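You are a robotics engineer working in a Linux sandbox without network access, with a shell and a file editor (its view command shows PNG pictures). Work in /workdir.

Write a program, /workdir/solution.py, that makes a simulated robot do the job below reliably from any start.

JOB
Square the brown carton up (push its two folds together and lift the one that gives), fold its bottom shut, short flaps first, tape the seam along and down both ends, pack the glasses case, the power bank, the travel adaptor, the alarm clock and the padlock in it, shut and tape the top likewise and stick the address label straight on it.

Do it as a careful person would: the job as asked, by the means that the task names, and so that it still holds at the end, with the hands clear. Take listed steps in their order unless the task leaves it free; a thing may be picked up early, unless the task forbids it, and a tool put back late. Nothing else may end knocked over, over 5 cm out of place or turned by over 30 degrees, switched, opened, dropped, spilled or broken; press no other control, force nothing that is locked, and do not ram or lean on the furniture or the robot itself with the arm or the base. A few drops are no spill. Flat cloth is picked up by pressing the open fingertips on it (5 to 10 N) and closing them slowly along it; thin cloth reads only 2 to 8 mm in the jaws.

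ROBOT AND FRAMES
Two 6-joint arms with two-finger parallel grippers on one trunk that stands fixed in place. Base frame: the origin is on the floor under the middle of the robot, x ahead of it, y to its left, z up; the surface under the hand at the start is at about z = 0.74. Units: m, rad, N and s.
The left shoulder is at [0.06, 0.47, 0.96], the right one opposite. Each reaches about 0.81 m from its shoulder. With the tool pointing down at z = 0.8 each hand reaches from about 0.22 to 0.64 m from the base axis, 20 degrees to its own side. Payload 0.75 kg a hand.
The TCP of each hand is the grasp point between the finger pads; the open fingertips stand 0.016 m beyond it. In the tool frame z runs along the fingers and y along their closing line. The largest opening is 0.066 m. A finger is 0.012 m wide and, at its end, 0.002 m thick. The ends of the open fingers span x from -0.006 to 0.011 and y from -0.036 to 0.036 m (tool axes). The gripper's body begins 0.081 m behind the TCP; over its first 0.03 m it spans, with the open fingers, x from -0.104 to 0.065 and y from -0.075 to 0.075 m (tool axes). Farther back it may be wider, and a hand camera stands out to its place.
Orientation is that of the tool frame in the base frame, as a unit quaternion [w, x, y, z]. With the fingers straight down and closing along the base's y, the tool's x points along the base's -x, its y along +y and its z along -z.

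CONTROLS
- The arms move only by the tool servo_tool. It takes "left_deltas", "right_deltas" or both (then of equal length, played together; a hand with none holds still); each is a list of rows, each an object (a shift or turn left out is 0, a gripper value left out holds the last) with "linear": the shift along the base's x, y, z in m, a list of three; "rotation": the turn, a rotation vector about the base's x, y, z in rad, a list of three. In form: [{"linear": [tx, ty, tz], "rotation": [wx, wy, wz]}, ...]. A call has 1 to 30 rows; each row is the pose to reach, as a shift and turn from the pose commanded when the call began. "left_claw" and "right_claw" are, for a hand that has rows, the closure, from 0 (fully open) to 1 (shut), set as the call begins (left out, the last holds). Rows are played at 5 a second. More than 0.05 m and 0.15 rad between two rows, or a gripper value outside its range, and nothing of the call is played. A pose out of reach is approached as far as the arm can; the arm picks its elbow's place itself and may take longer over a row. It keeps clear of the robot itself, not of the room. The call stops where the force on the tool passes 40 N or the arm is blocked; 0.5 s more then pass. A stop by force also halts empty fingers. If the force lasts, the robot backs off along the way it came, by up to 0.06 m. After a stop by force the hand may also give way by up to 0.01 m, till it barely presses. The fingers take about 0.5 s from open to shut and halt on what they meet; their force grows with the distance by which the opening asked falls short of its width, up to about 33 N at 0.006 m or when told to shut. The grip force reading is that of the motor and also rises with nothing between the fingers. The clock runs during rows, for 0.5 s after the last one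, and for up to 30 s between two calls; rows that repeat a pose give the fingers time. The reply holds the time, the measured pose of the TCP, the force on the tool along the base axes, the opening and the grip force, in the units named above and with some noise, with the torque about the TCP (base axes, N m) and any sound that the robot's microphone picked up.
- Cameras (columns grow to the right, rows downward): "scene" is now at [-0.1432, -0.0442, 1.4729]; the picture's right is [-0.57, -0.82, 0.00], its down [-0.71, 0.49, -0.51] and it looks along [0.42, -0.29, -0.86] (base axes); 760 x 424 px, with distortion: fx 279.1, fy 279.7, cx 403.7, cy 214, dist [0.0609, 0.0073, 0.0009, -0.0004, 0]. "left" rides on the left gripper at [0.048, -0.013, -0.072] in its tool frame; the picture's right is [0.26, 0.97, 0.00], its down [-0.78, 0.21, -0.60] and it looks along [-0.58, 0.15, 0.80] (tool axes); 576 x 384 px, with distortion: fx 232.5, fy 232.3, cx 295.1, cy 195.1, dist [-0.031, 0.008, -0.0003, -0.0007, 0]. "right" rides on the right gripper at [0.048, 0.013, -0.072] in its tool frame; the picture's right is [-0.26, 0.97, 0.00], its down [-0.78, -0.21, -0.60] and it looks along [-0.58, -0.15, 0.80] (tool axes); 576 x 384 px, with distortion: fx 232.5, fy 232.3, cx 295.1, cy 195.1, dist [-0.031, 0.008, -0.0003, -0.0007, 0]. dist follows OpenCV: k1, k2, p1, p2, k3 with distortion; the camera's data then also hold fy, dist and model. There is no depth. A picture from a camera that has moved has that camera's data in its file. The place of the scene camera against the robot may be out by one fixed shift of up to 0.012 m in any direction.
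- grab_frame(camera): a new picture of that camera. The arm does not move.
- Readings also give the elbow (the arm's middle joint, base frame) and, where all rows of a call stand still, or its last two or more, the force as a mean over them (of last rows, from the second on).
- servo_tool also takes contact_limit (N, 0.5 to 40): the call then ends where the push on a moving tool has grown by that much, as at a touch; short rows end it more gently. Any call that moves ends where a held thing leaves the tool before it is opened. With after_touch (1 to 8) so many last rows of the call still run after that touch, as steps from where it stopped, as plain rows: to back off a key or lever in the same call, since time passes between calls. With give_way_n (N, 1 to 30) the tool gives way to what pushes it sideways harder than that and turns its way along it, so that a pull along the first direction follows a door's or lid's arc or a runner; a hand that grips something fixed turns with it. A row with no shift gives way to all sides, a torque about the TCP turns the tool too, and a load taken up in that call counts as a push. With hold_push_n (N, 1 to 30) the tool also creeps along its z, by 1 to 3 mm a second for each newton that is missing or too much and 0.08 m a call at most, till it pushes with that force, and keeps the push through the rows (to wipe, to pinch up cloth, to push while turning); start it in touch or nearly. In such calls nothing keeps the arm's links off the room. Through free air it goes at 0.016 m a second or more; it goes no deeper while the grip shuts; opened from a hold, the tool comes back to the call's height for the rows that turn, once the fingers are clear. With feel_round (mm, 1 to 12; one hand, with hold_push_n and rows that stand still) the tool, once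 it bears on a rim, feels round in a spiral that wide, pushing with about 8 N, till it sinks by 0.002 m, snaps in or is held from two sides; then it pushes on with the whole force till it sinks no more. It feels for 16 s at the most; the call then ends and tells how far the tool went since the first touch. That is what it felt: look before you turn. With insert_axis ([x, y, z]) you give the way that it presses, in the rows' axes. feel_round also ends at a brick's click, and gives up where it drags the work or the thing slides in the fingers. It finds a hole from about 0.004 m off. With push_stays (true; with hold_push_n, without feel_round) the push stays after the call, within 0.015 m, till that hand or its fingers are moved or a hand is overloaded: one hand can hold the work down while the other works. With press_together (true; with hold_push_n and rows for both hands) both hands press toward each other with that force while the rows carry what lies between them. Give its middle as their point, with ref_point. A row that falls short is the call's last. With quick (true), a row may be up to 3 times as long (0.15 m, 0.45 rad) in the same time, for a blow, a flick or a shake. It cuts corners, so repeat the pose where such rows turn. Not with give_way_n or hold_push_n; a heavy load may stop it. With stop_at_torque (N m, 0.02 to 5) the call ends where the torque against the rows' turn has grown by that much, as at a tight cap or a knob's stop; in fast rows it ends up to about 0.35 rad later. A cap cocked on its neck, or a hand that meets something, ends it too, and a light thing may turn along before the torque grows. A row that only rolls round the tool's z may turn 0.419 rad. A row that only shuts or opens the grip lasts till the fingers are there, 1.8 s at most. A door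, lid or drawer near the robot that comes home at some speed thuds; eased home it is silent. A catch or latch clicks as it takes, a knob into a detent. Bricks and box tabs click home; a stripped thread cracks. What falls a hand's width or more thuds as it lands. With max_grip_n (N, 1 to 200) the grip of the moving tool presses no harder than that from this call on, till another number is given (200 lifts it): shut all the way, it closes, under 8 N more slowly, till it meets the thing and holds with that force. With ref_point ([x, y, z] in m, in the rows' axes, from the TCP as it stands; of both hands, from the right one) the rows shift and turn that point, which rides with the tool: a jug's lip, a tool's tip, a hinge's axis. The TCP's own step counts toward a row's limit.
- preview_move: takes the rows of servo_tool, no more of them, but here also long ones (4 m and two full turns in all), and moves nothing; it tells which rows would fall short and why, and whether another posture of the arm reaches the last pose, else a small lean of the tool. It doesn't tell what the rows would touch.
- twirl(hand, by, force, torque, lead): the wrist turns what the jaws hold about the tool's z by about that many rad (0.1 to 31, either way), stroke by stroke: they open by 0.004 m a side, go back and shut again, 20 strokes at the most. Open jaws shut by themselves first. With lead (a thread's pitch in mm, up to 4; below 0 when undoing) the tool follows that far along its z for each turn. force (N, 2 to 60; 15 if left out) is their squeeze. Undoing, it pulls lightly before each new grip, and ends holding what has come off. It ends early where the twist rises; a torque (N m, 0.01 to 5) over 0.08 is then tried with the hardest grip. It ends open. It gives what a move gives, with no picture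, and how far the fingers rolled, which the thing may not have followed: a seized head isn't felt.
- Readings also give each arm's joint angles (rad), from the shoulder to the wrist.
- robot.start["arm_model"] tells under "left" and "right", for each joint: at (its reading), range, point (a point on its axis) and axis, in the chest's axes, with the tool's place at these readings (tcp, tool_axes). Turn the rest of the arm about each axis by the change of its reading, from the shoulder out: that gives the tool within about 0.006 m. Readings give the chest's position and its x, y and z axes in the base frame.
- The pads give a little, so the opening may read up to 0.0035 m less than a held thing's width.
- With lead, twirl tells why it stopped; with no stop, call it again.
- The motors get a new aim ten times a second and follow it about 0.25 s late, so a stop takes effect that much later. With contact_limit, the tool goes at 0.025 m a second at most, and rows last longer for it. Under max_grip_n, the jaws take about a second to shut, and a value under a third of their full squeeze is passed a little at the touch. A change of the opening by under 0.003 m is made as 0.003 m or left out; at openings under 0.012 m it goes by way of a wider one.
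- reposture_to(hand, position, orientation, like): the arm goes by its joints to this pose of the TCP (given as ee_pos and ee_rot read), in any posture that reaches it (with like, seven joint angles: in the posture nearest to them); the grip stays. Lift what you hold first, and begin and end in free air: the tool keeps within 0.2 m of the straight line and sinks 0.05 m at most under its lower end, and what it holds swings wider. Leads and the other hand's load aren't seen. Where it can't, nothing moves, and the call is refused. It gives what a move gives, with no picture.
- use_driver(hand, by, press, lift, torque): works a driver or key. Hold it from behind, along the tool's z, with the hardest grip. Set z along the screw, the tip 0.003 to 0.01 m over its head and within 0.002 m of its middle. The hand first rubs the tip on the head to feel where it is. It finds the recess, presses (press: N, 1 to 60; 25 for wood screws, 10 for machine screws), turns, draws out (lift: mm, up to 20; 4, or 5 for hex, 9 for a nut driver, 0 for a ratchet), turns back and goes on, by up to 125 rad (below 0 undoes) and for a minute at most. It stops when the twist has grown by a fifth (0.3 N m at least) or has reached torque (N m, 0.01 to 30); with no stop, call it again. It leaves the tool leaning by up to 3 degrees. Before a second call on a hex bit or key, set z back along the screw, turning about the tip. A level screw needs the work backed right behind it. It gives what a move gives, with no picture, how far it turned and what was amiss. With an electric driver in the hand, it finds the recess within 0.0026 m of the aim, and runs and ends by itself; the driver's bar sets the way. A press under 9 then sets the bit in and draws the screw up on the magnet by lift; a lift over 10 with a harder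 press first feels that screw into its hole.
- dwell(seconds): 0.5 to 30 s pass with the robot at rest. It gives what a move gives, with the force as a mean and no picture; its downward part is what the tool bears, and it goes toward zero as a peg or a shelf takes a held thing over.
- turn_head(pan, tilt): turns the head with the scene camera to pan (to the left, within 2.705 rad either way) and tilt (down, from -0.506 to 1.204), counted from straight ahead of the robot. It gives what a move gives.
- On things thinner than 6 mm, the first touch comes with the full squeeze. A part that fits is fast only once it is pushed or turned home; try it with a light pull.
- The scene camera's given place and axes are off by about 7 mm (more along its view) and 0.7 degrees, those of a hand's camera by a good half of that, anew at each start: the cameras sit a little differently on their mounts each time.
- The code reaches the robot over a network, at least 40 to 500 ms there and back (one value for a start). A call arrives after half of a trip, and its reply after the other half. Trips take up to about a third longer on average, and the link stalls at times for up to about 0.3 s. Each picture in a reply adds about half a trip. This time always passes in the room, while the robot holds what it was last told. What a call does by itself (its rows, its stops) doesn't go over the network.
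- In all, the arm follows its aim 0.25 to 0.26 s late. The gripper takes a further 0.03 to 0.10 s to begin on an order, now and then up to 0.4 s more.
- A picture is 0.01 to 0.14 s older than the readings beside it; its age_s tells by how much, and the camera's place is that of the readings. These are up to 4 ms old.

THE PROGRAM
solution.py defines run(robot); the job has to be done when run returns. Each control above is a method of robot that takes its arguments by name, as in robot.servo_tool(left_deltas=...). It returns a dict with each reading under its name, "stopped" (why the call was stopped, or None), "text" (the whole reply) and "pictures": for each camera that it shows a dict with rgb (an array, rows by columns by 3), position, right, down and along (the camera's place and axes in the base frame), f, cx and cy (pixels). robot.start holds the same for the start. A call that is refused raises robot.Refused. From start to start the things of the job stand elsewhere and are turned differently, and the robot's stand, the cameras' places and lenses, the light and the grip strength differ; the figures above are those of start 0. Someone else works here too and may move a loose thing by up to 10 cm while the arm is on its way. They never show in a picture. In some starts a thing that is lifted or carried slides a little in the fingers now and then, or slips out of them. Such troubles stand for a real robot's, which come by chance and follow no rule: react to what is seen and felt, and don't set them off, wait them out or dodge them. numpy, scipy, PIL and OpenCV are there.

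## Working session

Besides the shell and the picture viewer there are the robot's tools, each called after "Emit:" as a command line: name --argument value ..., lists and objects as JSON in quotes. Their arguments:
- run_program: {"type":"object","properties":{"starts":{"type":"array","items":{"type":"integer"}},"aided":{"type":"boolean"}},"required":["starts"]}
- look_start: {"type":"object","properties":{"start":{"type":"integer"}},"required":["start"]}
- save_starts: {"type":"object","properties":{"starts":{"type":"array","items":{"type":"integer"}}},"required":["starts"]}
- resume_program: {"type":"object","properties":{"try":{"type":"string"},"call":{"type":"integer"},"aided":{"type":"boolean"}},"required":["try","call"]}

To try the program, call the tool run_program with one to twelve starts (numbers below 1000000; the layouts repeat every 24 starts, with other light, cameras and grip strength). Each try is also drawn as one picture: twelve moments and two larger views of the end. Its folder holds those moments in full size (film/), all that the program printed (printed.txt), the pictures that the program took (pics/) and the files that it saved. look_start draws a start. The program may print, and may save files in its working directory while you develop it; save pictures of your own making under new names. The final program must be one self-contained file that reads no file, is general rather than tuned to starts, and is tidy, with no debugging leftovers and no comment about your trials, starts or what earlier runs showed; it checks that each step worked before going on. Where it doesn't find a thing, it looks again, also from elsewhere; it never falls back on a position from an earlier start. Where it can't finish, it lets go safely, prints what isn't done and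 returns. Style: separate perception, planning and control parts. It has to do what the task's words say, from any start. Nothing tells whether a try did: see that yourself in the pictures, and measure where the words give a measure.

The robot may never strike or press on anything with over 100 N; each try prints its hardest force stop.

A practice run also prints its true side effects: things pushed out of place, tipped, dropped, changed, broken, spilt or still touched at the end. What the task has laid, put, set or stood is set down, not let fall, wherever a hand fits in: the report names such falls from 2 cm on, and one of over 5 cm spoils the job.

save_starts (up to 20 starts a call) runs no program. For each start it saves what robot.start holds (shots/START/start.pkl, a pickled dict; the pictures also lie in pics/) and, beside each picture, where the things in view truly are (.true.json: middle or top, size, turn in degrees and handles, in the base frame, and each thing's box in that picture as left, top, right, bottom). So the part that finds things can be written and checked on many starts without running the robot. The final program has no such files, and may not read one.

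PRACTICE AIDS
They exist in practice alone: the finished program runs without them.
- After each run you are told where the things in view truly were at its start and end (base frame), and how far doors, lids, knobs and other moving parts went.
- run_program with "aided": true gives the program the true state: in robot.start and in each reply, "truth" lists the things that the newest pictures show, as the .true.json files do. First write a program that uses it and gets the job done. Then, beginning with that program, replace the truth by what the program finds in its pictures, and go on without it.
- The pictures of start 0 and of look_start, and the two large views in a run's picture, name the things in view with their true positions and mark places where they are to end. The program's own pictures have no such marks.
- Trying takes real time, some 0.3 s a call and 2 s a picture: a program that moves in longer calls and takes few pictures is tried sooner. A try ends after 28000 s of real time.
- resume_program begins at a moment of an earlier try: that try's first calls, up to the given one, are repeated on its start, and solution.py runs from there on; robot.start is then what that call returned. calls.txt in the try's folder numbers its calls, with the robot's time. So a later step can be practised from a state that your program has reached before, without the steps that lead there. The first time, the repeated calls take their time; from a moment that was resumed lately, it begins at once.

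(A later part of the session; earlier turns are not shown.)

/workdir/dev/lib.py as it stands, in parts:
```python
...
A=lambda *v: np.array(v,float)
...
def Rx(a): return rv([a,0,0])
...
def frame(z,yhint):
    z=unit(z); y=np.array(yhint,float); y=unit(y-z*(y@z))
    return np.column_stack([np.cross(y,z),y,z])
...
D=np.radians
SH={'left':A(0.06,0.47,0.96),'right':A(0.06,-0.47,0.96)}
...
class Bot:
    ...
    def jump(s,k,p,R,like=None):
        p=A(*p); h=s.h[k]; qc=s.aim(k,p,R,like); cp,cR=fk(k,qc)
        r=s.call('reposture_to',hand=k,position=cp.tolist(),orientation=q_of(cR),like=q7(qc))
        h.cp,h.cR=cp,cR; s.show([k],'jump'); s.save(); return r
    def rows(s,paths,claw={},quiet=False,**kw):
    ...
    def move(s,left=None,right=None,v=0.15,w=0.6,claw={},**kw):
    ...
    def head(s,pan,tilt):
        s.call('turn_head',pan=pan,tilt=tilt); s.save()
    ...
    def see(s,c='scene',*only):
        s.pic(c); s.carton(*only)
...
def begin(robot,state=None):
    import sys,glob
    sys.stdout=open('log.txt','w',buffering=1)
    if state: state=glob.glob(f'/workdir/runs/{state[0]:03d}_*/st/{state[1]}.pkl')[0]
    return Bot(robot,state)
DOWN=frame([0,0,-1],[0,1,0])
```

View /workdir/tmp/v.png

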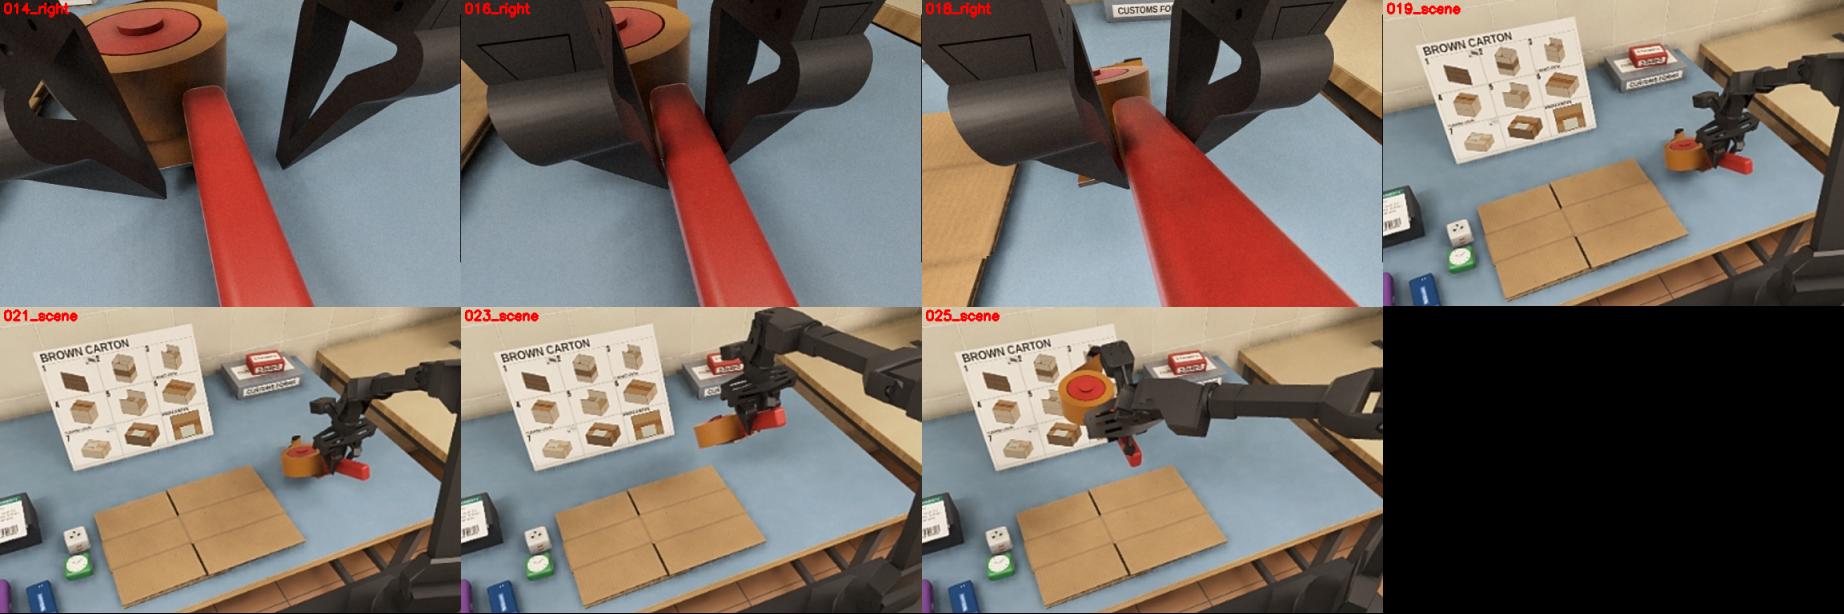

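```bash
cd /workdir && ls && ls runs && wc -l dev/*.py
```

```text
dev
pics
runs
shots
solution.py
start0
tmp
003_start15
004_start15
005_start15
006_start14
006_start38
007_start14
008_start14
009_start14
010_start14
011_start14
012_start14
013_start14
   58 dev/calib0.py
   34 dev/calib1.py
   12 dev/calib2.py
  200 dev/lib.py
   18 dev/view.py
  322 total
```

```bash
cd /workdir && cat dev/lib.py && cat dev/dry dev/log && cat solution.py
```

```text
import numpy as np, pickle, os, time, json, cv2
from scipy.spatial.transform import Rotation as Rot
np.set_printoptions(precision=4,suppress=True,linewidth=160)
A=lambda *v: np.array(v,float)
def unit(v): v=np.asarray(v,float); return v/np.linalg.norm(v)
def rv(v): return Rot.from_rotvec(v).as_matrix()
def Rx(a): return rv([a,0,0])
def Ry(a): return rv([0,a,0])
def Rz(a): return rv([0,0,a])
def logR(R): return Rot.from_matrix(R).as_rotvec()
def q_of(R):
    x,y,z,w=Rot.from_matrix(R).as_quat(); return [float(w),float(x),float(y),float(z)]
def R_of(q): return Rot.from_quat([q[1],q[2],q[3],q[0]]).as_matrix()
def frame(z,yhint):
    z=unit(z); y=np.array(yhint,float); y=unit(y-z*(y@z))
    return np.column_stack([np.cross(y,z),y,z])
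def framex(z,xhint):
    z=unit(z); x=np.array(xhint,float); x=unit(x-z*(x@z))
    return np.column_stack([x,np.cross(z,x),z])
D=np.radians
SH={'left':A(0.06,0.47,0.96),'right':A(0.06,-0.47,0.96)}
SG={'left':A(-1,1,1,-1,1,-1),'right':A(1,1,1,1,1,1)}
LO=A(-3.05433,-1.81514,0.03491,-3.05433,-1.8326,-3.05433); HI=A(3.05433,1.22173,3.10669,3.05433,2.19911,3.05433)
LT=0.1997
def fk(h,q,full=False):
    q=np.asarray(q)*SG[h]
    R1=Rz(q[0]); R2=R1@Ry(q[1]); e=SH[h]+R2@A(0.0596,0,0.3); R3=R2@Ry(q[2]); w=e+R3@A(0,0,0.3)
    R4=R3@Rz(q[3]); R5=R4@Ry(q[4]); R=R5@Rz(q[5]); p=w+R@A(0,0,LT)
    if full: return p,R,e,w,[R1,R2,R3,R4,R5]
    return p,R
def ik(h,p,R):
    "all in-range solutions"
    w=p-R[:,2]*LT-SH[h]; q0=np.arctan2(w[1],w[0]); r=np.hypot(w[0],w[1]); d=np.hypot(r,w[2])
    L1=np.hypot(0.0596,0.3); a=np.arctan2(0.0596,0.3)
    c=(d*d-L1*L1-0.09)/(2*L1*0.3)
    if abs(c)>1: return []
    b=np.arccos(c); q2=b+a; q1=np.arctan2(r,w[2])-np.arctan2(0.3*np.sin(b),L1+0.3*np.cos(b))-a
    M=(Rz(q0)@Ry(q1+q2)).T@R
    out=[]
    for s in (1,-1):
        q4=s*np.arccos(np.clip(M[2,2],-1,1)); q3=np.arctan2(s*M[1,2],s*M[0,2]); q5=np.arctan2(s*M[2,1],-s*M[2,0])
        q=A(q0,q1,q2,q3,q4,q5)*SG[h]
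        if np.all(q>LO) and np.all(q<HI): out.append(q)
    return out
def q7(q): return [float(x) for x in (q[0],q[1],0,q[2],q[3],q[4],q[5])]
def q6(q): return A(q[0],q[1],q[3],q[4],q[5],q[6])
def jaxes(h,q):
    p,R,e,w,Rs=fk(h,q,True); s=SG[h]
    ax=[A(0,0,1),Rs[0][:,1],Rs[1][:,1],Rs[2][:,2],Rs[3][:,1],R[:,2]]; pt=[SH[h],SH[h],e,w,w,w]
    return p,R,e,w,np.array([a*x for a,x in zip(ax,s)]),np.array(pt)
def gtorque(h,q,load=None):
    p,R,e,w,ax,pt=jaxes(h,q)
    ms=[(0.8,SH[h]+(e-SH[h])*0.7,2),(0.32,e+(w-e)*0.35,3),(0.41,e+(w-e)*0.83,4),(0.115,w+R[:,2]*0.047,5),(0.55,w+R@A(-0.012,0,0.1),6)]
    if load: ms.append((load[0],p+R@load[1],6))
    t=np.zeros(6)
    for m,c,n in ms: t[:n]+=(np.cross(c-pt[:n],A(0,0,-9.81*m))*ax[:n]).sum(1)
    return t
COMP=A(0.01,0.003,0.0026,0.013,0.013,0.03)
def near(h,p,R,q):
    s=ik(h,p,R)
    if not s: raise ValueError(f'no ik {h} {p} {R[:,2]}')
    return min(s,key=lambda x:np.abs(x-q).sum())
OFF14={'right':D([-1.35,-0.2,0.2,4.5,-0.5,-0.1]),'left':D([0,0.1,-0.4,-0.34,0.6,-2.55])}
class Hand: pass
class Bot:
    def __init__(s,robot,state=None):
        s.r=robot; s.h={k:Hand() for k in SH}; s.n=0; s.truth={}; s.log=[]; s.clock=0; s.vars={}
        for k in SH: s.h[k].off=OFF14[k]
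        if state: s.load(state)
        else:
            s.take(robot.start)
            for k,h in s.h.items():
                h.cp,h.cR=h.rp.copy(),h.rR.copy(); h.dp,h.dR=h.p,h.R; h.dq=h.q+h.off; h.dir=np.zeros(6); h.load=None
    def load(s,state):
        d=pickle.load(open(state,'rb')); s.n=d['n']; s.truth=d['truth']; s.vars=d['vars']; s.clock=d['clock']
        for k in SH: s.h[k].__dict__.update(d[k])
    def save(s):
        os.makedirs('st',exist_ok=True)
        pickle.dump({'n':s.n,'truth':s.truth,'vars':s.vars,'clock':s.clock,**{k:s.h[k].__dict__ for k in SH}},open(f'st/{s.n}.pkl','wb'))
    def take(s,r):
        for t in r.get('truth',[]): s.truth[t['name']]=dict(t,n=s.n)
        s.last=r
        if 'left_ee_pos' not in r: return
        s.clock=r['clock']
        for k,h in s.h.items():
            h.q=q6(r[k+'_joint angles']); h.rp=A(*r[k+'_ee_pos']); h.rR=R_of(r[k+'_ee_rot']); p0,R0=fk(k,h.q); h.p,h.R=fk(k,h.q+h.off); h.p=h.p+h.rp-p0; h.f=A(*r[k+'_wrist_force']); h.t=A(*r[k+'_ft_torque'])
            h.open=r[k+'_opening']; h.grip=r[k+'_gripper_force']
    def call(s,name,**kw):
        s.n+=1
        try: r=getattr(s.r,name)(**kw)
        except s.r.Refused as e:
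            print('REFUSED',name,e); s.save(); raise
        s.take(r); return r
    def show(s,hs,tag=''):
        for k in hs:
            h=s.h[k]; print(f'[{s.n} t={s.clock}] {tag} {k[0]} p={h.p.round(3)} err={((h.p-h.dp)*1000).round(1)} rerr={np.degrees(logR(h.R@h.dR.T)).round(1)} f={h.f} op={h.open} g={h.grip}'+(f' STOP {s.last["stopped"]}' if s.last.get('stopped') else ''))
        for l in s.last['text'].split('\n'):
            if not l.startswith(('clock','left_','right_','chest','head','left joints','right joints')): print('   >>',l)
    def aim(s,k,p,R,q=None):
        h=s.h[k]; q=near(k,p,R,h.dq) if q is None else q
        h.dir=np.clip(h.dir+(q-h.dq)/0.003,-1,1); h.dq=q; h.dp,h.dR=p,R
        g=gtorque(k,q,h.load); fr=A(2,5+1.3*abs(g[1]),3+1.3*abs(g[2]),3,3,3)*1e-3*0.85
        qc=q-h.off-COMP*g+fr*h.dir
        return qc
    def jump(s,k,p,R,like=None):
        p=A(*p); h=s.h[k]; qc=s.aim(k,p,R,like); cp,cR=fk(k,qc)
        r=s.call('reposture_to',hand=k,position=cp.tolist(),orientation=q_of(cR),like=q7(qc))
        h.cp,h.cR=cp,cR; s.show([k],'jump'); s.save(); return r
    def rows(s,paths,claw={},quiet=False,**kw):
        "paths: hand -> list of poses (one per row)"
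        n=max(len(v) for v in paths.values())
        for i in range(0,n,30):
            a=dict(kw)
            for k,v in paths.items():
                h=s.h[k]; v=[fk(k,s.aim(k,A(*p),R)) for p,R in (v+[v[-1]]*(n-len(v)))[i:i+30]]
                a[k+'_deltas']=[{'linear':(p-h.cp).tolist(),'rotation':logR(R@h.cR.T).tolist()} for p,R in v]
                if k in claw and i==0: a[k+'_claw']=float(claw[k])
                h.np_,h.nR=v[-1]
            r=s.call('servo_tool',**a)
            for k in paths: h=s.h[k]; h.cp,h.cR=A(*h.np_),h.nR
            if not quiet or r['stopped']: s.show(paths,'rows')
            if r['stopped']:
                for k in paths:
                    h=s.h[k]; h.dp,h.dR,h.dq=h.p,h.R,h.q+h.off; h.dir=np.zeros(6); h.cp,h.cR=h.rp,h.rR
            s.save()
            if r['stopped']: break
        return r
    def move(s,left=None,right=None,v=0.15,w=0.6,claw={},**kw):
        "each hand: a pose or list of way poses; (p,None) keeps the turn"
        W={k:(x if isinstance(x,list) else [x]) for k,x in (('left',left),('right',right)) if x is not None}
        m=max(len(x) for x in W.values()); cur={k:(s.h[k].dp,s.h[k].dR) for k in W}
        dense={k:[cur[k]] for k in W}; T=[0]
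        for j in range(m):
            t=1e-4
            for k in W:
                p,R=W[k][min(j,len(W[k])-1)]; p0,R0=dense[k][-1]
                p=p0 if p is None else A(*p); R=R0 if R is None else R
                dense[k].append((p,R)); t=max(t,np.linalg.norm(p-p0)/v,np.linalg.norm(logR(R@R0.T))/w)
            T.append(T[-1]+t)
        n=max(1,int(np.ceil(T[-1]/0.2))); paths={k:[] for k in W}
        for t in np.linspace(0,T[-1],n+1)[1:]:
            j=min(np.searchsorted(T,t),m); f=(t-T[j-1])/(T[j]-T[j-1])
            for k in W:
                (p0,R0),(p1,R1)=dense[k][j-1],dense[k][j]
                paths[k].append((p0+f*(p1-p0),rv(f*logR(R1@R0.T))@R0))
        return s.rows(paths,claw,**kw)
    def grip(s,k,c,n=3,**kw):
        h=s.h[k]; return s.rows({k:[(h.dp,h.dR)]*n},{k:c},**kw)
    def pic(s,c,tag=None):
        r=s.call('grab_frame',camera=c); s.save(); p=dict(r['pictures'][c])
        if c in SH:
            h=s.h[c]; p0,R0=fk(c,h.q); p1,R1=fk(c,h.q+h.off); Q=R1@R0.T; p['raw']={a:p[a] for a in('position','right','down','along')}
            p['position']=p1+Q@(p['position']-p0)
            for a in('right','down','along'): p[a]=Q@p[a]
        os.makedirs('my',exist_ok=True)
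        name=f'my/{s.n:03d}_{c}'+(f'_{tag}' if tag else '')
        cv2.imwrite(name+'.png',p['rgb'][:,:,::-1]); pickle.dump({'pic':p,'truth':r.get('truth'),'hands':{k:dict(s.h[k].__dict__) for k in SH}},open(name+'.pkl','wb'))
        return p
    def head(s,pan,tilt):
        s.call('turn_head',pan=pan,tilt=tilt); s.save()
    def wait(s,t):
        s.call('dwell',seconds=t); s.save()
    def carton(s,*only):
        out=[]; o2=[]
        for n,t in s.truth.items():
            if t['n']!=s.n: continue
            if 'now' in t: out.append(f"{n.replace('brown carton ','').replace(' flap','').replace(' wall','').replace(' bottom','B').replace(' top','T')}={t['now']:g}")
            elif n=='brown carton' or any(o in n for o in only) or ('tape' in n and 'gun' not in n): o2.append(f"{n.split()[-1]} {t.get('centre',t.get('top'))} yaw {t.get('yaw')} tilt {t.get('tilt')}")
        print('    T',' '.join(sorted(out)),'|','; '.join(o2))
    def see(s,c='scene',*only):
        s.pic(c); s.carton(*only)
def project(pic,P):
    P=np.atleast_2d(P)-pic['position']; x=P@pic['right']; y=P@pic['down']; z=P@pic['along']; x=x/z; y=y/z
    k1,k2,p1,p2,k3=pic['dist']; r2=x*x+y*y; g=1+k1*r2+k2*r2*r2+k3*r2**3
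    return np.stack([pic['cx']+pic['f']*(x*g+2*p1*x*y+p2*(r2+2*x*x)),pic['cy']+pic['fy']*(y*g+p1*(r2+2*y*y)+2*p2*x*y)],1)
def rays(pic,uv):
    K=np.array([[pic['f'],0,pic['cx']],[0,pic['fy'],pic['cy']],[0,0,1]])
    n=cv2.undistortPoints(np.asarray(uv,float).reshape(-1,1,2),K,np.asarray(pic['dist'],float)).reshape(-1,2)
    return n[:,:1]*pic['right']+n[:,1:]*pic['down']+pic['along']
def onz(pic,uv,z):
    d=rays(pic,uv); return pic['position']+d*((z-pic['position'][2])/d[:,2])[:,None]
def planeview(pic,o,ex,ey,rx,ry,res=0.0005,grid=0.02):
    xs=np.arange(rx[0],rx[1],res); ys=np.arange(ry[0],ry[1],res); X,Y=np.meshgrid(xs,ys)
    uv=project(pic,o+X.reshape(-1,1)*ex+Y.reshape(-1,1)*ey).astype(np.float32).reshape(*X.shape,2)
    im=cv2.remap(np.ascontiguousarray(pic['rgb'][:,:,::-1]),uv[...,0],uv[...,1],cv2.INTER_CUBIC)
    if grid:
        g=im.copy()
        for v in np.arange(np.ceil(rx[0]/grid),rx[1]/grid)*grid:
            u=int(round((v-rx[0])/res)); cv2.line(g,(u,0),(u,im.shape[0]),(0,255,255),1); cv2.putText(im,f'{v*100:.0f}',(u+2,10),0,0.38,(0,0,255),1)
        for v in np.arange(np.ceil(ry[0]/grid),ry[1]/grid)*grid:
            u=int(round((v-ry[0])/res)); cv2.line(g,(0,u),(im.shape[1],u),(0,255,255),1); cv2.putText(im,f'{v*100:.0f}',(0,u-2),0,0.38,(0,0,255),1)
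        im=cv2.addWeighted(im,0.75,g,0.25,0)
    return im

def begin(robot,state=None):
    import sys,glob
    sys.stdout=open('log.txt','w',buffering=1)
    if state: state=glob.glob(f'/workdir/runs/{state[0]:03d}_*/st/{state[1]}.pkl')[0]
    return Bot(robot,state)
DOWN=frame([0,0,-1],[0,1,0])
#!/usr/bin/env python3
import sys,os,pickle,runpy,io; sys.path.insert(0,'/workdir/dev')
import lib; from lib import *
os.makedirs('/workdir/tmp/dry',exist_ok=True); os.chdir('/workdir/tmp/dry')
class R:
    class Refused(Exception): pass
    start=pickle.load(open('/workdir/shots/14/start.pkl','rb'))
def call(s,name,**kw):
    s.n+=1
    for k,h in s.h.items():
        if hasattr(h,'dq'): h.p,h.R,h.q=h.dp,h.dR,h.dq-h.off
        if k+'_deltas' in kw:
            p=np.zeros(3);Q=np.eye(3)
            for d in kw[k+'_deltas']:
                p2=A(*d['linear']);Q2=rv(d['rotation'])
                if np.linalg.norm(p2-p)>0.05 or np.linalg.norm(logR(Q2@Q.T))>0.15: sys.stderr.write(f'step too big call {s.n} {k}\n')
                p,Q=p2,Q2
    s.last={'stopped':None,'text':'','pictures':R.start['pictures']}; return s.last
Bot.call=call; Bot.save=lambda s:None; Bot.pic=lambda s,c,t=None:call(s,'x')['pictures'][c]
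oa=Bot.aim
def aim(s,k,p,R_,q=None):
    q0=s.h[k].dq; r=oa(s,k,p,R_,q)
    if np.abs(r-q0).max()>0.6 and sys._getframe(1).f_code.co_name!='jump': sys.stderr.write(f'joint jump call {s.n} {k} {q0.round(2)} {r.round(2)}\n')
    if np.any(r<LO+0.01) or np.any(r>HI-0.01): sys.stderr.write(f'limit call {s.n} {k} {r.round(2)}\n')
    return r
Bot.aim=aim
runpy.run_path('/workdir/solution.py')['run'](R()); sys.stderr.write('dry ok\n')
#!/bin/bash
d=$(ls -dt /workdir/runs/*/ | head -1); echo $d; cat $d/log.txt | sed 's/  */ /g' | tail -${1:-100}; cat $d/printed.txt | tail -8
import sys; sys.path.insert(0,'/workdir/dev')
from lib import *
def run(robot):
    b=begin(robot,(12,11)); H=b.h['right']
    G=Rz(D(5)); g=A(0.511,-0.57,0.769); R=G@DOWN; p=g+G@A(-0.05,-0.017,-0.007)
    b.jump('right',p+A(0,0,0.08),R); b.move(right=(p,R),v=0.06); b.see('right','gun')
    b.grip('right',1,5); b.see('right','gun')
    H.load=(0.35,A(-0.08,0,0))
    b.move(right=(p+A(0,0,0.08),R),v=0.05); b.see('right','gun'); b.see('scene','gun')
    b.wait(5); b.show(['right']); b.see('scene','gun')
    b.move(right=(A(0.47,-0.45,1.0),R),v=0.1); b.see('scene','gun')
    b.move(right=(A(0.50,-0.25,1.03),Ry(D(-45))@DOWN),v=0.1); b.see('scene','gun')
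```

View /workdir/start0/pics/000_scene.png

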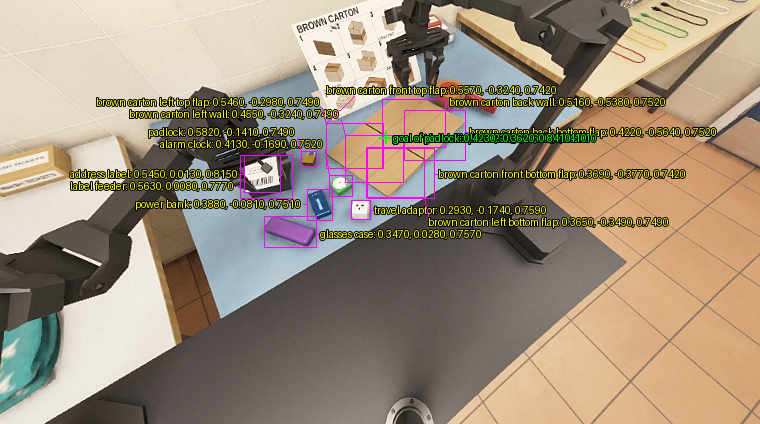

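```bash
cd /workdir && ls start0/pics shots/14 shots/14/pics pics tmp | head -100; cat shots/14/pics/*scene.true.json | head -150
```

```text
pics:

shots/14:
pics
start.pkl

shots/14/pics:
000_left.json
000_left.png
000_left.true.json
000_right.json
000_right.png
000_right.true.json
000_scene.json
000_scene.png
000_scene.true.json

start0/pics:
000_left.json
000_left.png
000_right.json
000_right.png
000_scene.json
000_scene.png

tmp:
006_start14.pkl
006_start38.pkl
dry
m1.png
m2.png
mont.py
v.png
{"time_s": 0.0, "things": [{"name": "brown carton", "centre": [0.497, -0.145, 0.742], "size": [0.25, 0.096, 0.004], "yaw": -90.0, "tilt": 0, "foot_top_z": [0.74, 0.743]}, {"name": "glasses case", "centre": [0.437, 0.213, 0.757], "size": [0.14, 0.052, 0.034], "yaw": -2.0, "tilt": 0, "foot_top_z": [0.74, 0.774], "box": [317, 234, 345, 280]}, {"name": "brown carton inside", "top": [0.455, -0.145, 0.841], "size": [0.238, 0.183], "yaw": -90.0}, {"name": "power bank", "centre": [0.427, 0.128, 0.751], "size": [0.092, 0.048, 0.022], "yaw": 3.0, "tilt": 0, "foot_top_z": [0.74, 0.762], "box": [353, 245, 372, 277]}, {"name": "travel adaptor", "centre": [0.559, 0.03, 0.759], "size": [0.048, 0.048, 0.038], "yaw": -88.0, "tilt": 0, "foot_top_z": [0.74, 0.778], "box": [391, 213, 408, 232]}, {"name": "alarm clock", "centre": [0.487, 0.043, 0.752], "size": [0.056, 0.054, 0.025], "yaw": -95.0, "tilt": 0, "foot_top_z": [0.74, 0.765], "box": [384, 233, 404, 253]}, {"name": "padlock", "centre": [0.41, 0.307, 0.749], "size": [0.038, 0.064, 0.018], "yaw": -45.0, "tilt": 0, "foot_top_z": [0.74, 0.758], "box": [286, 258, 308, 279]}, {"name": "address label", "centre": [0.63, 0.168, 0.815], "size": [0.092, 0.13, 0.0], "yaw": -90.0, "tilt": 0, "foot_top_z": [0.815, 0.816], "box": [338, 178, 370, 208]},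 {"name": "brown carton left bottom flap", "centre": [0.403, -0.117, 0.749], "handles": [[0.362, -0.149, 0.75]], "moves": "turns", "axis": [0.0, -1.0, 0.03], "pivot": [0.453, -0.117, 0.749], "now": 0.0, "shut_open": [90.0, 0.0], "box": [417, 252, 492, 286]}, {"name": "brown carton front bottom flap", "centre": [0.399, -0.145, 0.742], "handles": [[0.358, -0.104, 0.742]], "moves": "turns", "axis": [0.0, 1.0, 0.0], "pivot": [0.449, -0.145, 0.742], "now": 0.0, "shut_open": [90.0, 0.0], "box": [417, 256, 514, 289]}, {"name": "label feeder", "centre": [0.648, 0.168, 0.777], "size": [0.12, 0.118, 0.075], "yaw": -90.0, "tilt": 0, "foot_top_z": [0.74, 0.815], "box": [335, 176, 377, 216]}, {"name": "brown carton left wall", "centre": [0.497, -0.117, 0.749], "moves": "turns", "axis": [-1.0, 0.0, 0.0], "pivot": [0.497, -0.215, 0.751], "now": 2.0, "shut_open": [90.0, 0.0], "box": [416, 228, 487, 255]}, {"name": "brown carton back bottom flap", "centre": [0.399, -0.34, 0.752], "handles": [[0.358, -0.381, 0.752]], "moves": "turns", "axis": [0.0, -1.0, 0.0], "pivot": [0.449, -0.34, 0.752], "now": 0.0, "shut_open": [90.0, 0.0], "box": [489, 254, 595, 287]}, {"name": "brown carton right bottom flap", "centre": [0.403, -0.368, 0.745], "handles": [[0.362, -0.336, 0.744]], "moves": "turns", "axis": [0.0, 1.0, -0.03], "pivot": [0.453, -0.368, 0.745], "now": -0.0, "shut_open": [90.0, 0.0], "box": [516, 286, 543, 287]}]}
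```

```bash
cd /workdir && ls runs/007_start14 runs/011_start14 && cat runs/007_start14/*.py | head -40; cat runs/007_start14/log.txt | sed 's/  */ /g' | head -40; cat dev/view.py tmp/mont.py
```

```text
runs/007_start14:
calls.txt
film
film.png
log.txt
my
pics
printed.txt
solution.py
st

runs/011_start14:
calls.txt
film
film.png
log.txt
pics
printed.txt
solution.py
st
import sys; sys.path.insert(0,'/workdir/dev')
from lib import *
def run(robot):
    b=begin(robot); b.head(-0.3,0.9)
    RL=frame([0.1,-0.25,-1],[0,1,0]); RR=Rx(D(20))@DOWN
    tipL=A(0,0,0.016); tipR=A(0,-0.033,0.016)
    b.grip('left',1)
    b.jump('left',A(0.46,-0.012,0.82)-RL@tipL,RL)
    b.jump('right',A(0.465,-0.475,0.82)-RR@tipR,RR)
    b.pic('right'); b.pic('left')
    b.move(left=(A(0.46,-0.012,0.745)-RL@tipL,RL),right=(A(0.465,-0.475,0.743)-RR@tipR,RR),v=0.06)
    b.pic('right'); b.pic('scene'); b.carton()
    hinge=A(0.465,-0.27,0.743)
    b.move(right=(A(0.465,-0.455,0.743)-RR@tipR,RR),v=0.03); b.pic('scene'); b.carton()
    for a in (5,10,20,40,60,80,90):
        b.move(right=(hinge+0.185*A(0,-np.cos(D(a)),np.sin(D(a)))+A(0,0,-0.003*min(a/5,5))-RR@tipR,RR),v=0.06); b.pic('scene'); b.carton()
[2 t=2.8] rows l p=[0.3734 0.1893 1.0137] err=[ 0.4 -0.4 0.1] rerr=[ 0. -0.2 -0.1] f=[ 0.7 -0.5 -5.5] t=[-0.2 -0.29 0.03] op=0.0 g=15.6
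[3 t=4.7] jump l p=[ 0.4576 -0.0085 0.8377] err=[-0.9 -0.3 2.2] rerr=[-0.2 0. -0.1] f=[-12.1 14.8 1.3] t=[ 0.3 0.12 -0.07] op=0.0 g=15.1
[4 t=7.0] jump r p=[ 0.4658 -0.4496 0.8472] err=[ 0.8 -0.1 0.9] rerr=[-0.2 0.1 0. ] f=[1.3 0.1 3.7] t=[-0.02 0.27 0.11] op=0.066 g=0.0
[7 t=10.2] rows l p=[ 0.4583 -0.0085 0.7632] err=[-0.2 -0.3 2.8] rerr=[-0.3 0.1 -0.1] f=[-1.7 1.4 4.3] t=[ 0.3 0.19 -0.03] op=0.0 g=16.0
[7 t=10.2] rows r p=[ 0.4652 -0.4504 0.7709] err=[ 0.2 -0.9 1.6] rerr=[-0.1 -0.1 0.1] f=[1.7 0.1 4.2] t=[0.03 0.29 0.12] op=0.066 g=0.0
 {'name': 'brown carton', 'centre': [0.497, -0.145, 0.742], 'yaw': -90.0, 'tilt': 0, 'foot_top_z': [0.74, 0.743]}
 {'name': 'brown carton inside', 'top': [0.455, -0.145, 0.841], 'yaw': -90.0}
 {'name': 'red tape gun', 'centre': [0.511, -0.57, 0.769], 'yaw': 5.0, 'tilt': 0, 'foot_top_z': [0.74, 0.798], 'handles': [[0.419, -0.596, 0.769]]}
 back bottom=0, back=178, front bottom=0, left bottom=0, left top=0, left=2, right bottom=-0, right top=-0
[10 t=12.8] rows r p=[ 0.4651 -0.432 0.7684] err=[ 0.1 -2.6 -0.9] rerr=[-0.1 -0. 0. ] f=[ 7.8 -2.1 -3. ] t=[0.02 0.22 0.17] op=0.066 g=0.0
 {'name': 'brown carton', 'centre': [0.498, -0.142, 0.742], 'yaw': -90.0, 'tilt': 0, 'foot_top_z': [0.74, 0.743]}
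 {'name': 'brown carton inside', 'top': [0.455, -0.142, 0.841], 'yaw': -90.0}
 {'name': 'red tape gun', 'centre': [0.511, -0.57, 0.769], 'yaw': 5.0, 'tilt': 0, 'foot_top_z': [0.74, 0.798], 'handles': [[0.419, -0.596, 0.769]]}
 back bottom=0, back top=0, back=178, front bottom=0, left bottom=0, left=2, right bottom=-0, right top=-0
[12 t=14.5] rows r p=[ 0.4641 -0.4301 0.7819] err=[-0.9 -1.3 -0.6] rerr=[ 0.3 0.3 -0.2] f=[ 4.9 -1.3 -6.5] t=[-0.05 -0.26 -0.11] op=0.066 g=0.0
 {'name': 'brown carton', 'centre': [0.498, -0.139, 0.742], 'yaw': -90.0, 'tilt': 0, 'foot_top_z': [0.74, 0.744]}
 {'name': 'brown carton inside', 'top': [0.456, -0.139, 0.841], 'yaw': -90.0}
 {'name': 'red tape gun', 'centre': [0.511, -0.57, 0.769], 'yaw': 5.0, 'tilt': 0, 'foot_top_z': [0.74, 0.798], 'handles': [[0.419, -0.596, 0.769]]}
 back bottom=0, back top=0, back=178, front bottom=-0, left bottom=0, left=2, right bottom=-0, right top=-0
[14 t=16.2] rows r p=[ 0.4637 -0.4283 0.7949] err=[-1.3 -1.6 -0.6] rerr=[-0.2 0.2 -0.2] f=[ 5.7 -1.4 -7.2] t=[-0.05 -0.23 -0.15] op=0.066 g=0.1
 {'name': 'brown carton', 'centre': [0.498, -0.139, 0.742], 'yaw': -90.0, 'tilt': 0, 'foot_top_z': [0.74, 0.744]}
 {'name': 'brown carton inside', 'top': [0.456, -0.139, 0.841], 'yaw': -90.0}
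 {'name': 'red tape gun', 'centre': [0.511, -0.57, 0.769], 'yaw': 5.0, 'tilt': 0, 'foot_top_z': [0.74, 0.798], 'handles': [[0.419, -0.596, 0.769]]}
 back bottom=0, back top=0, back=178, front bottom=-0, left bottom=0, left=2, right bottom=-0, right top=-0
[16 t=18.1] rows r p=[ 0.4653 -0.4183 0.8188] err=[ 0.3 0. -1.8] rerr=[-0. 0.3 -0. ] f=[ 1.2 0.2 -6.9] t=[-0.03 -0.27 -0.09] op=0.066 g=0.0
 {'name': 'brown carton', 'centre': [0.498, -0.139, 0.742], 'yaw': -90.0, 'tilt': 0, 'foot_top_z': [0.74, 0.743]}
 {'name': 'brown carton inside', 'top': [0.456, -0.139, 0.841], 'yaw': -90.0}
 {'name': 'red tape gun', 'centre': [0.511, -0.57, 0.769], 'yaw': 5.0, 'tilt': 0, 'foot_top_z': [0.74, 0.798], 'handles': [[0.419, -0.596, 0.769]]}
 back bottom=0, back top=0, back=178, front bottom=0, left bottom=0, left=2, right bottom=-0, right top=-0
[18 t=20.6] rows r p=[ 0.4653 -0.3867 0.8726] err=[ 0.3 -0.5 -0.6] rerr=[-0. 0.3 0.3] f=[ 1.5 -0.7 -6.5] t=[ 0.07 -0.23 -0.07] op=0.066 g=0.1
 {'name': 'brown carton', 'centre': [0.498, -0.139, 0.742], 'yaw': -90.0, 'tilt': 0, 'foot_top_z': [0.74, 0.744]}
 {'name': 'brown carton inside', 'top': [0.456, -0.139, 0.841], 'yaw': -90.0}
 back bottom=0, back top=0, back=178, front bottom=0, left bottom=0, left top=0, left=2, right bottom=-0, right top=-0
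[20 t=23.1] rows r p=[ 0.4652 -0.337 0.9151] err=[0.2 0. 0.6] rerr=[-0.1 -0.2 -0.2] f=[ 1.2 0.2 -6.6] t=[ 0.09 -0.26 -0.11] op=0.066 g=0.0
 {'name': 'brown carton', 'centre': [0.498, -0.139, 0.742], 'yaw': -90.0, 'tilt': 0, 'foot_top_z': [0.74, 0.744]}
 {'name': 'brown carton inside', 'top': [0.456, -0.139, 0.841], 'yaw': -90.0}
 back bottom=0, back top=0, back=178, front bottom=0, front top=-0, left bottom=0, left top=0, left=2, right bottom=-0
[22 t=25.6] rows r p=[ 0.4649 -0.2775 0.9363] err=[-0.1 -0.9 -0.3] rerr=[-0.1 -0.3 -0. ] f=[-9.9 -2.7 -1.4] t=[ 0.17 -0.24 -0.09] op=0.066 g=0.0
 {'name': 'brown carton', 'centre': [0.498, -0.139, 0.742], 'yaw': -90.0, 'tilt': 0, 'foot_top_z': [0.74, 0.744]}
 {'name': 'brown carton inside', 'top': [0.456, -0.139, 0.841], 'yaw': -90.0}
import sys,glob,os,cv2
sys.path.insert(0,'/workdir/tmp'); from mont import *
# view.py run [cols] [scale] [filter...]
def last(): return sorted(glob.glob('/workdir/runs/*'),key=os.path.getmtime)[-1]
run=sys.argv[1]; run=last() if run=='last' else glob.glob(f'/workdir/runs/{run}*')[0]
cols=int(sys.argv[2]); sc=float(sys.argv[3]); flt=sys.argv[4:]
crop=None
if flt and flt[0].startswith('c:'): crop=list(map(int,flt[0][2:].split(','))); flt=flt[1:]
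ims=[]
for f in sorted(glob.glob(run+'/my/*.png')):
    b=os.path.basename(f)
    if flt and not any(x in b for x in flt): continue
    i=cv2.imread(f)
    if 'scene' in b:
        if crop: i=i[crop[1]:crop[3],crop[0]:crop[2]]; i=cv2.resize(i,None,fx=576/i.shape[1],fy=576/i.shape[1],interpolation=cv2.INTER_CUBIC)
    else: i=cv2.rotate(i,cv2.ROTATE_180)
    i=i.copy(); cv2.putText(i,b[:-4],(4,16),0,0.55,(0,0,255),2); ims.append(i)
cv2.imwrite('/workdir/tmp/v.png',montage(ims,cols,sc)); print(run,len(ims))
import sys, cv2, numpy as np
def montage(ims, cols, scale=1.0):
    ims=[cv2.resize(i,None,fx=scale,fy=scale,interpolation=cv2.INTER_AREA if scale<1 else cv2.INTER_CUBIC) for i in ims]
    h=max(i.shape[0] for i in ims); w=max(i.shape[1] for i in ims)
    rows=(len(ims)+cols-1)//cols
    M=np.zeros((rows*h,cols*w,3),np.uint8)
    for k,i in enumerate(ims):
        M[(k//cols)*h:(k//cols)*h+i.shape[0],(k%cols)*w:(k%cols)*w+i.shape[1]]=i
    return M
```

```bash
cd /workdir && cat > solution.py <<'EOF'
import sys; sys.path.insert(0,'/workdir/dev')
from lib import *
def run(robot):
    b=begin(robot); b.head(-0.4,0.9)
    RL=frame([0.25,-0.7,-1],[0,1,0]); RR=Rx(D(12))@DOWN
    tip=A(0,0,0.016); x=0.49
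    b.rows({k:[(b.h[k].dp,b.h[k].dR)]*3 for k in SH},{'left':1,'right':1})
    b.jump('left',A(x,-0.012,0.82)-RL@tip,RL)
    b.jump('right',A(x,-0.475,0.82)-RR@tip,RR)
    L=lambda y,z:(A(x,y,z)-RL@tip,RL); Rr=lambda y,z:(A(x,y,z)-RR@tip,RR)
    b.move(left=L(-0.012,0.739),right=Rr(-0.472,0.743),v=0.06); b.see()
    for d,z in ((0.015,0.743),(0.03,0.744),(0.045,0.746),(0.06,0.75),(0.07,0.76),(0.07,0.775)):
        b.move(left=L(-0.012-d*0.7,0.739),right=Rr(-0.472+d,z),v=0.03); b.see()
EOF
dev/dry
```

```text
dry ok
```

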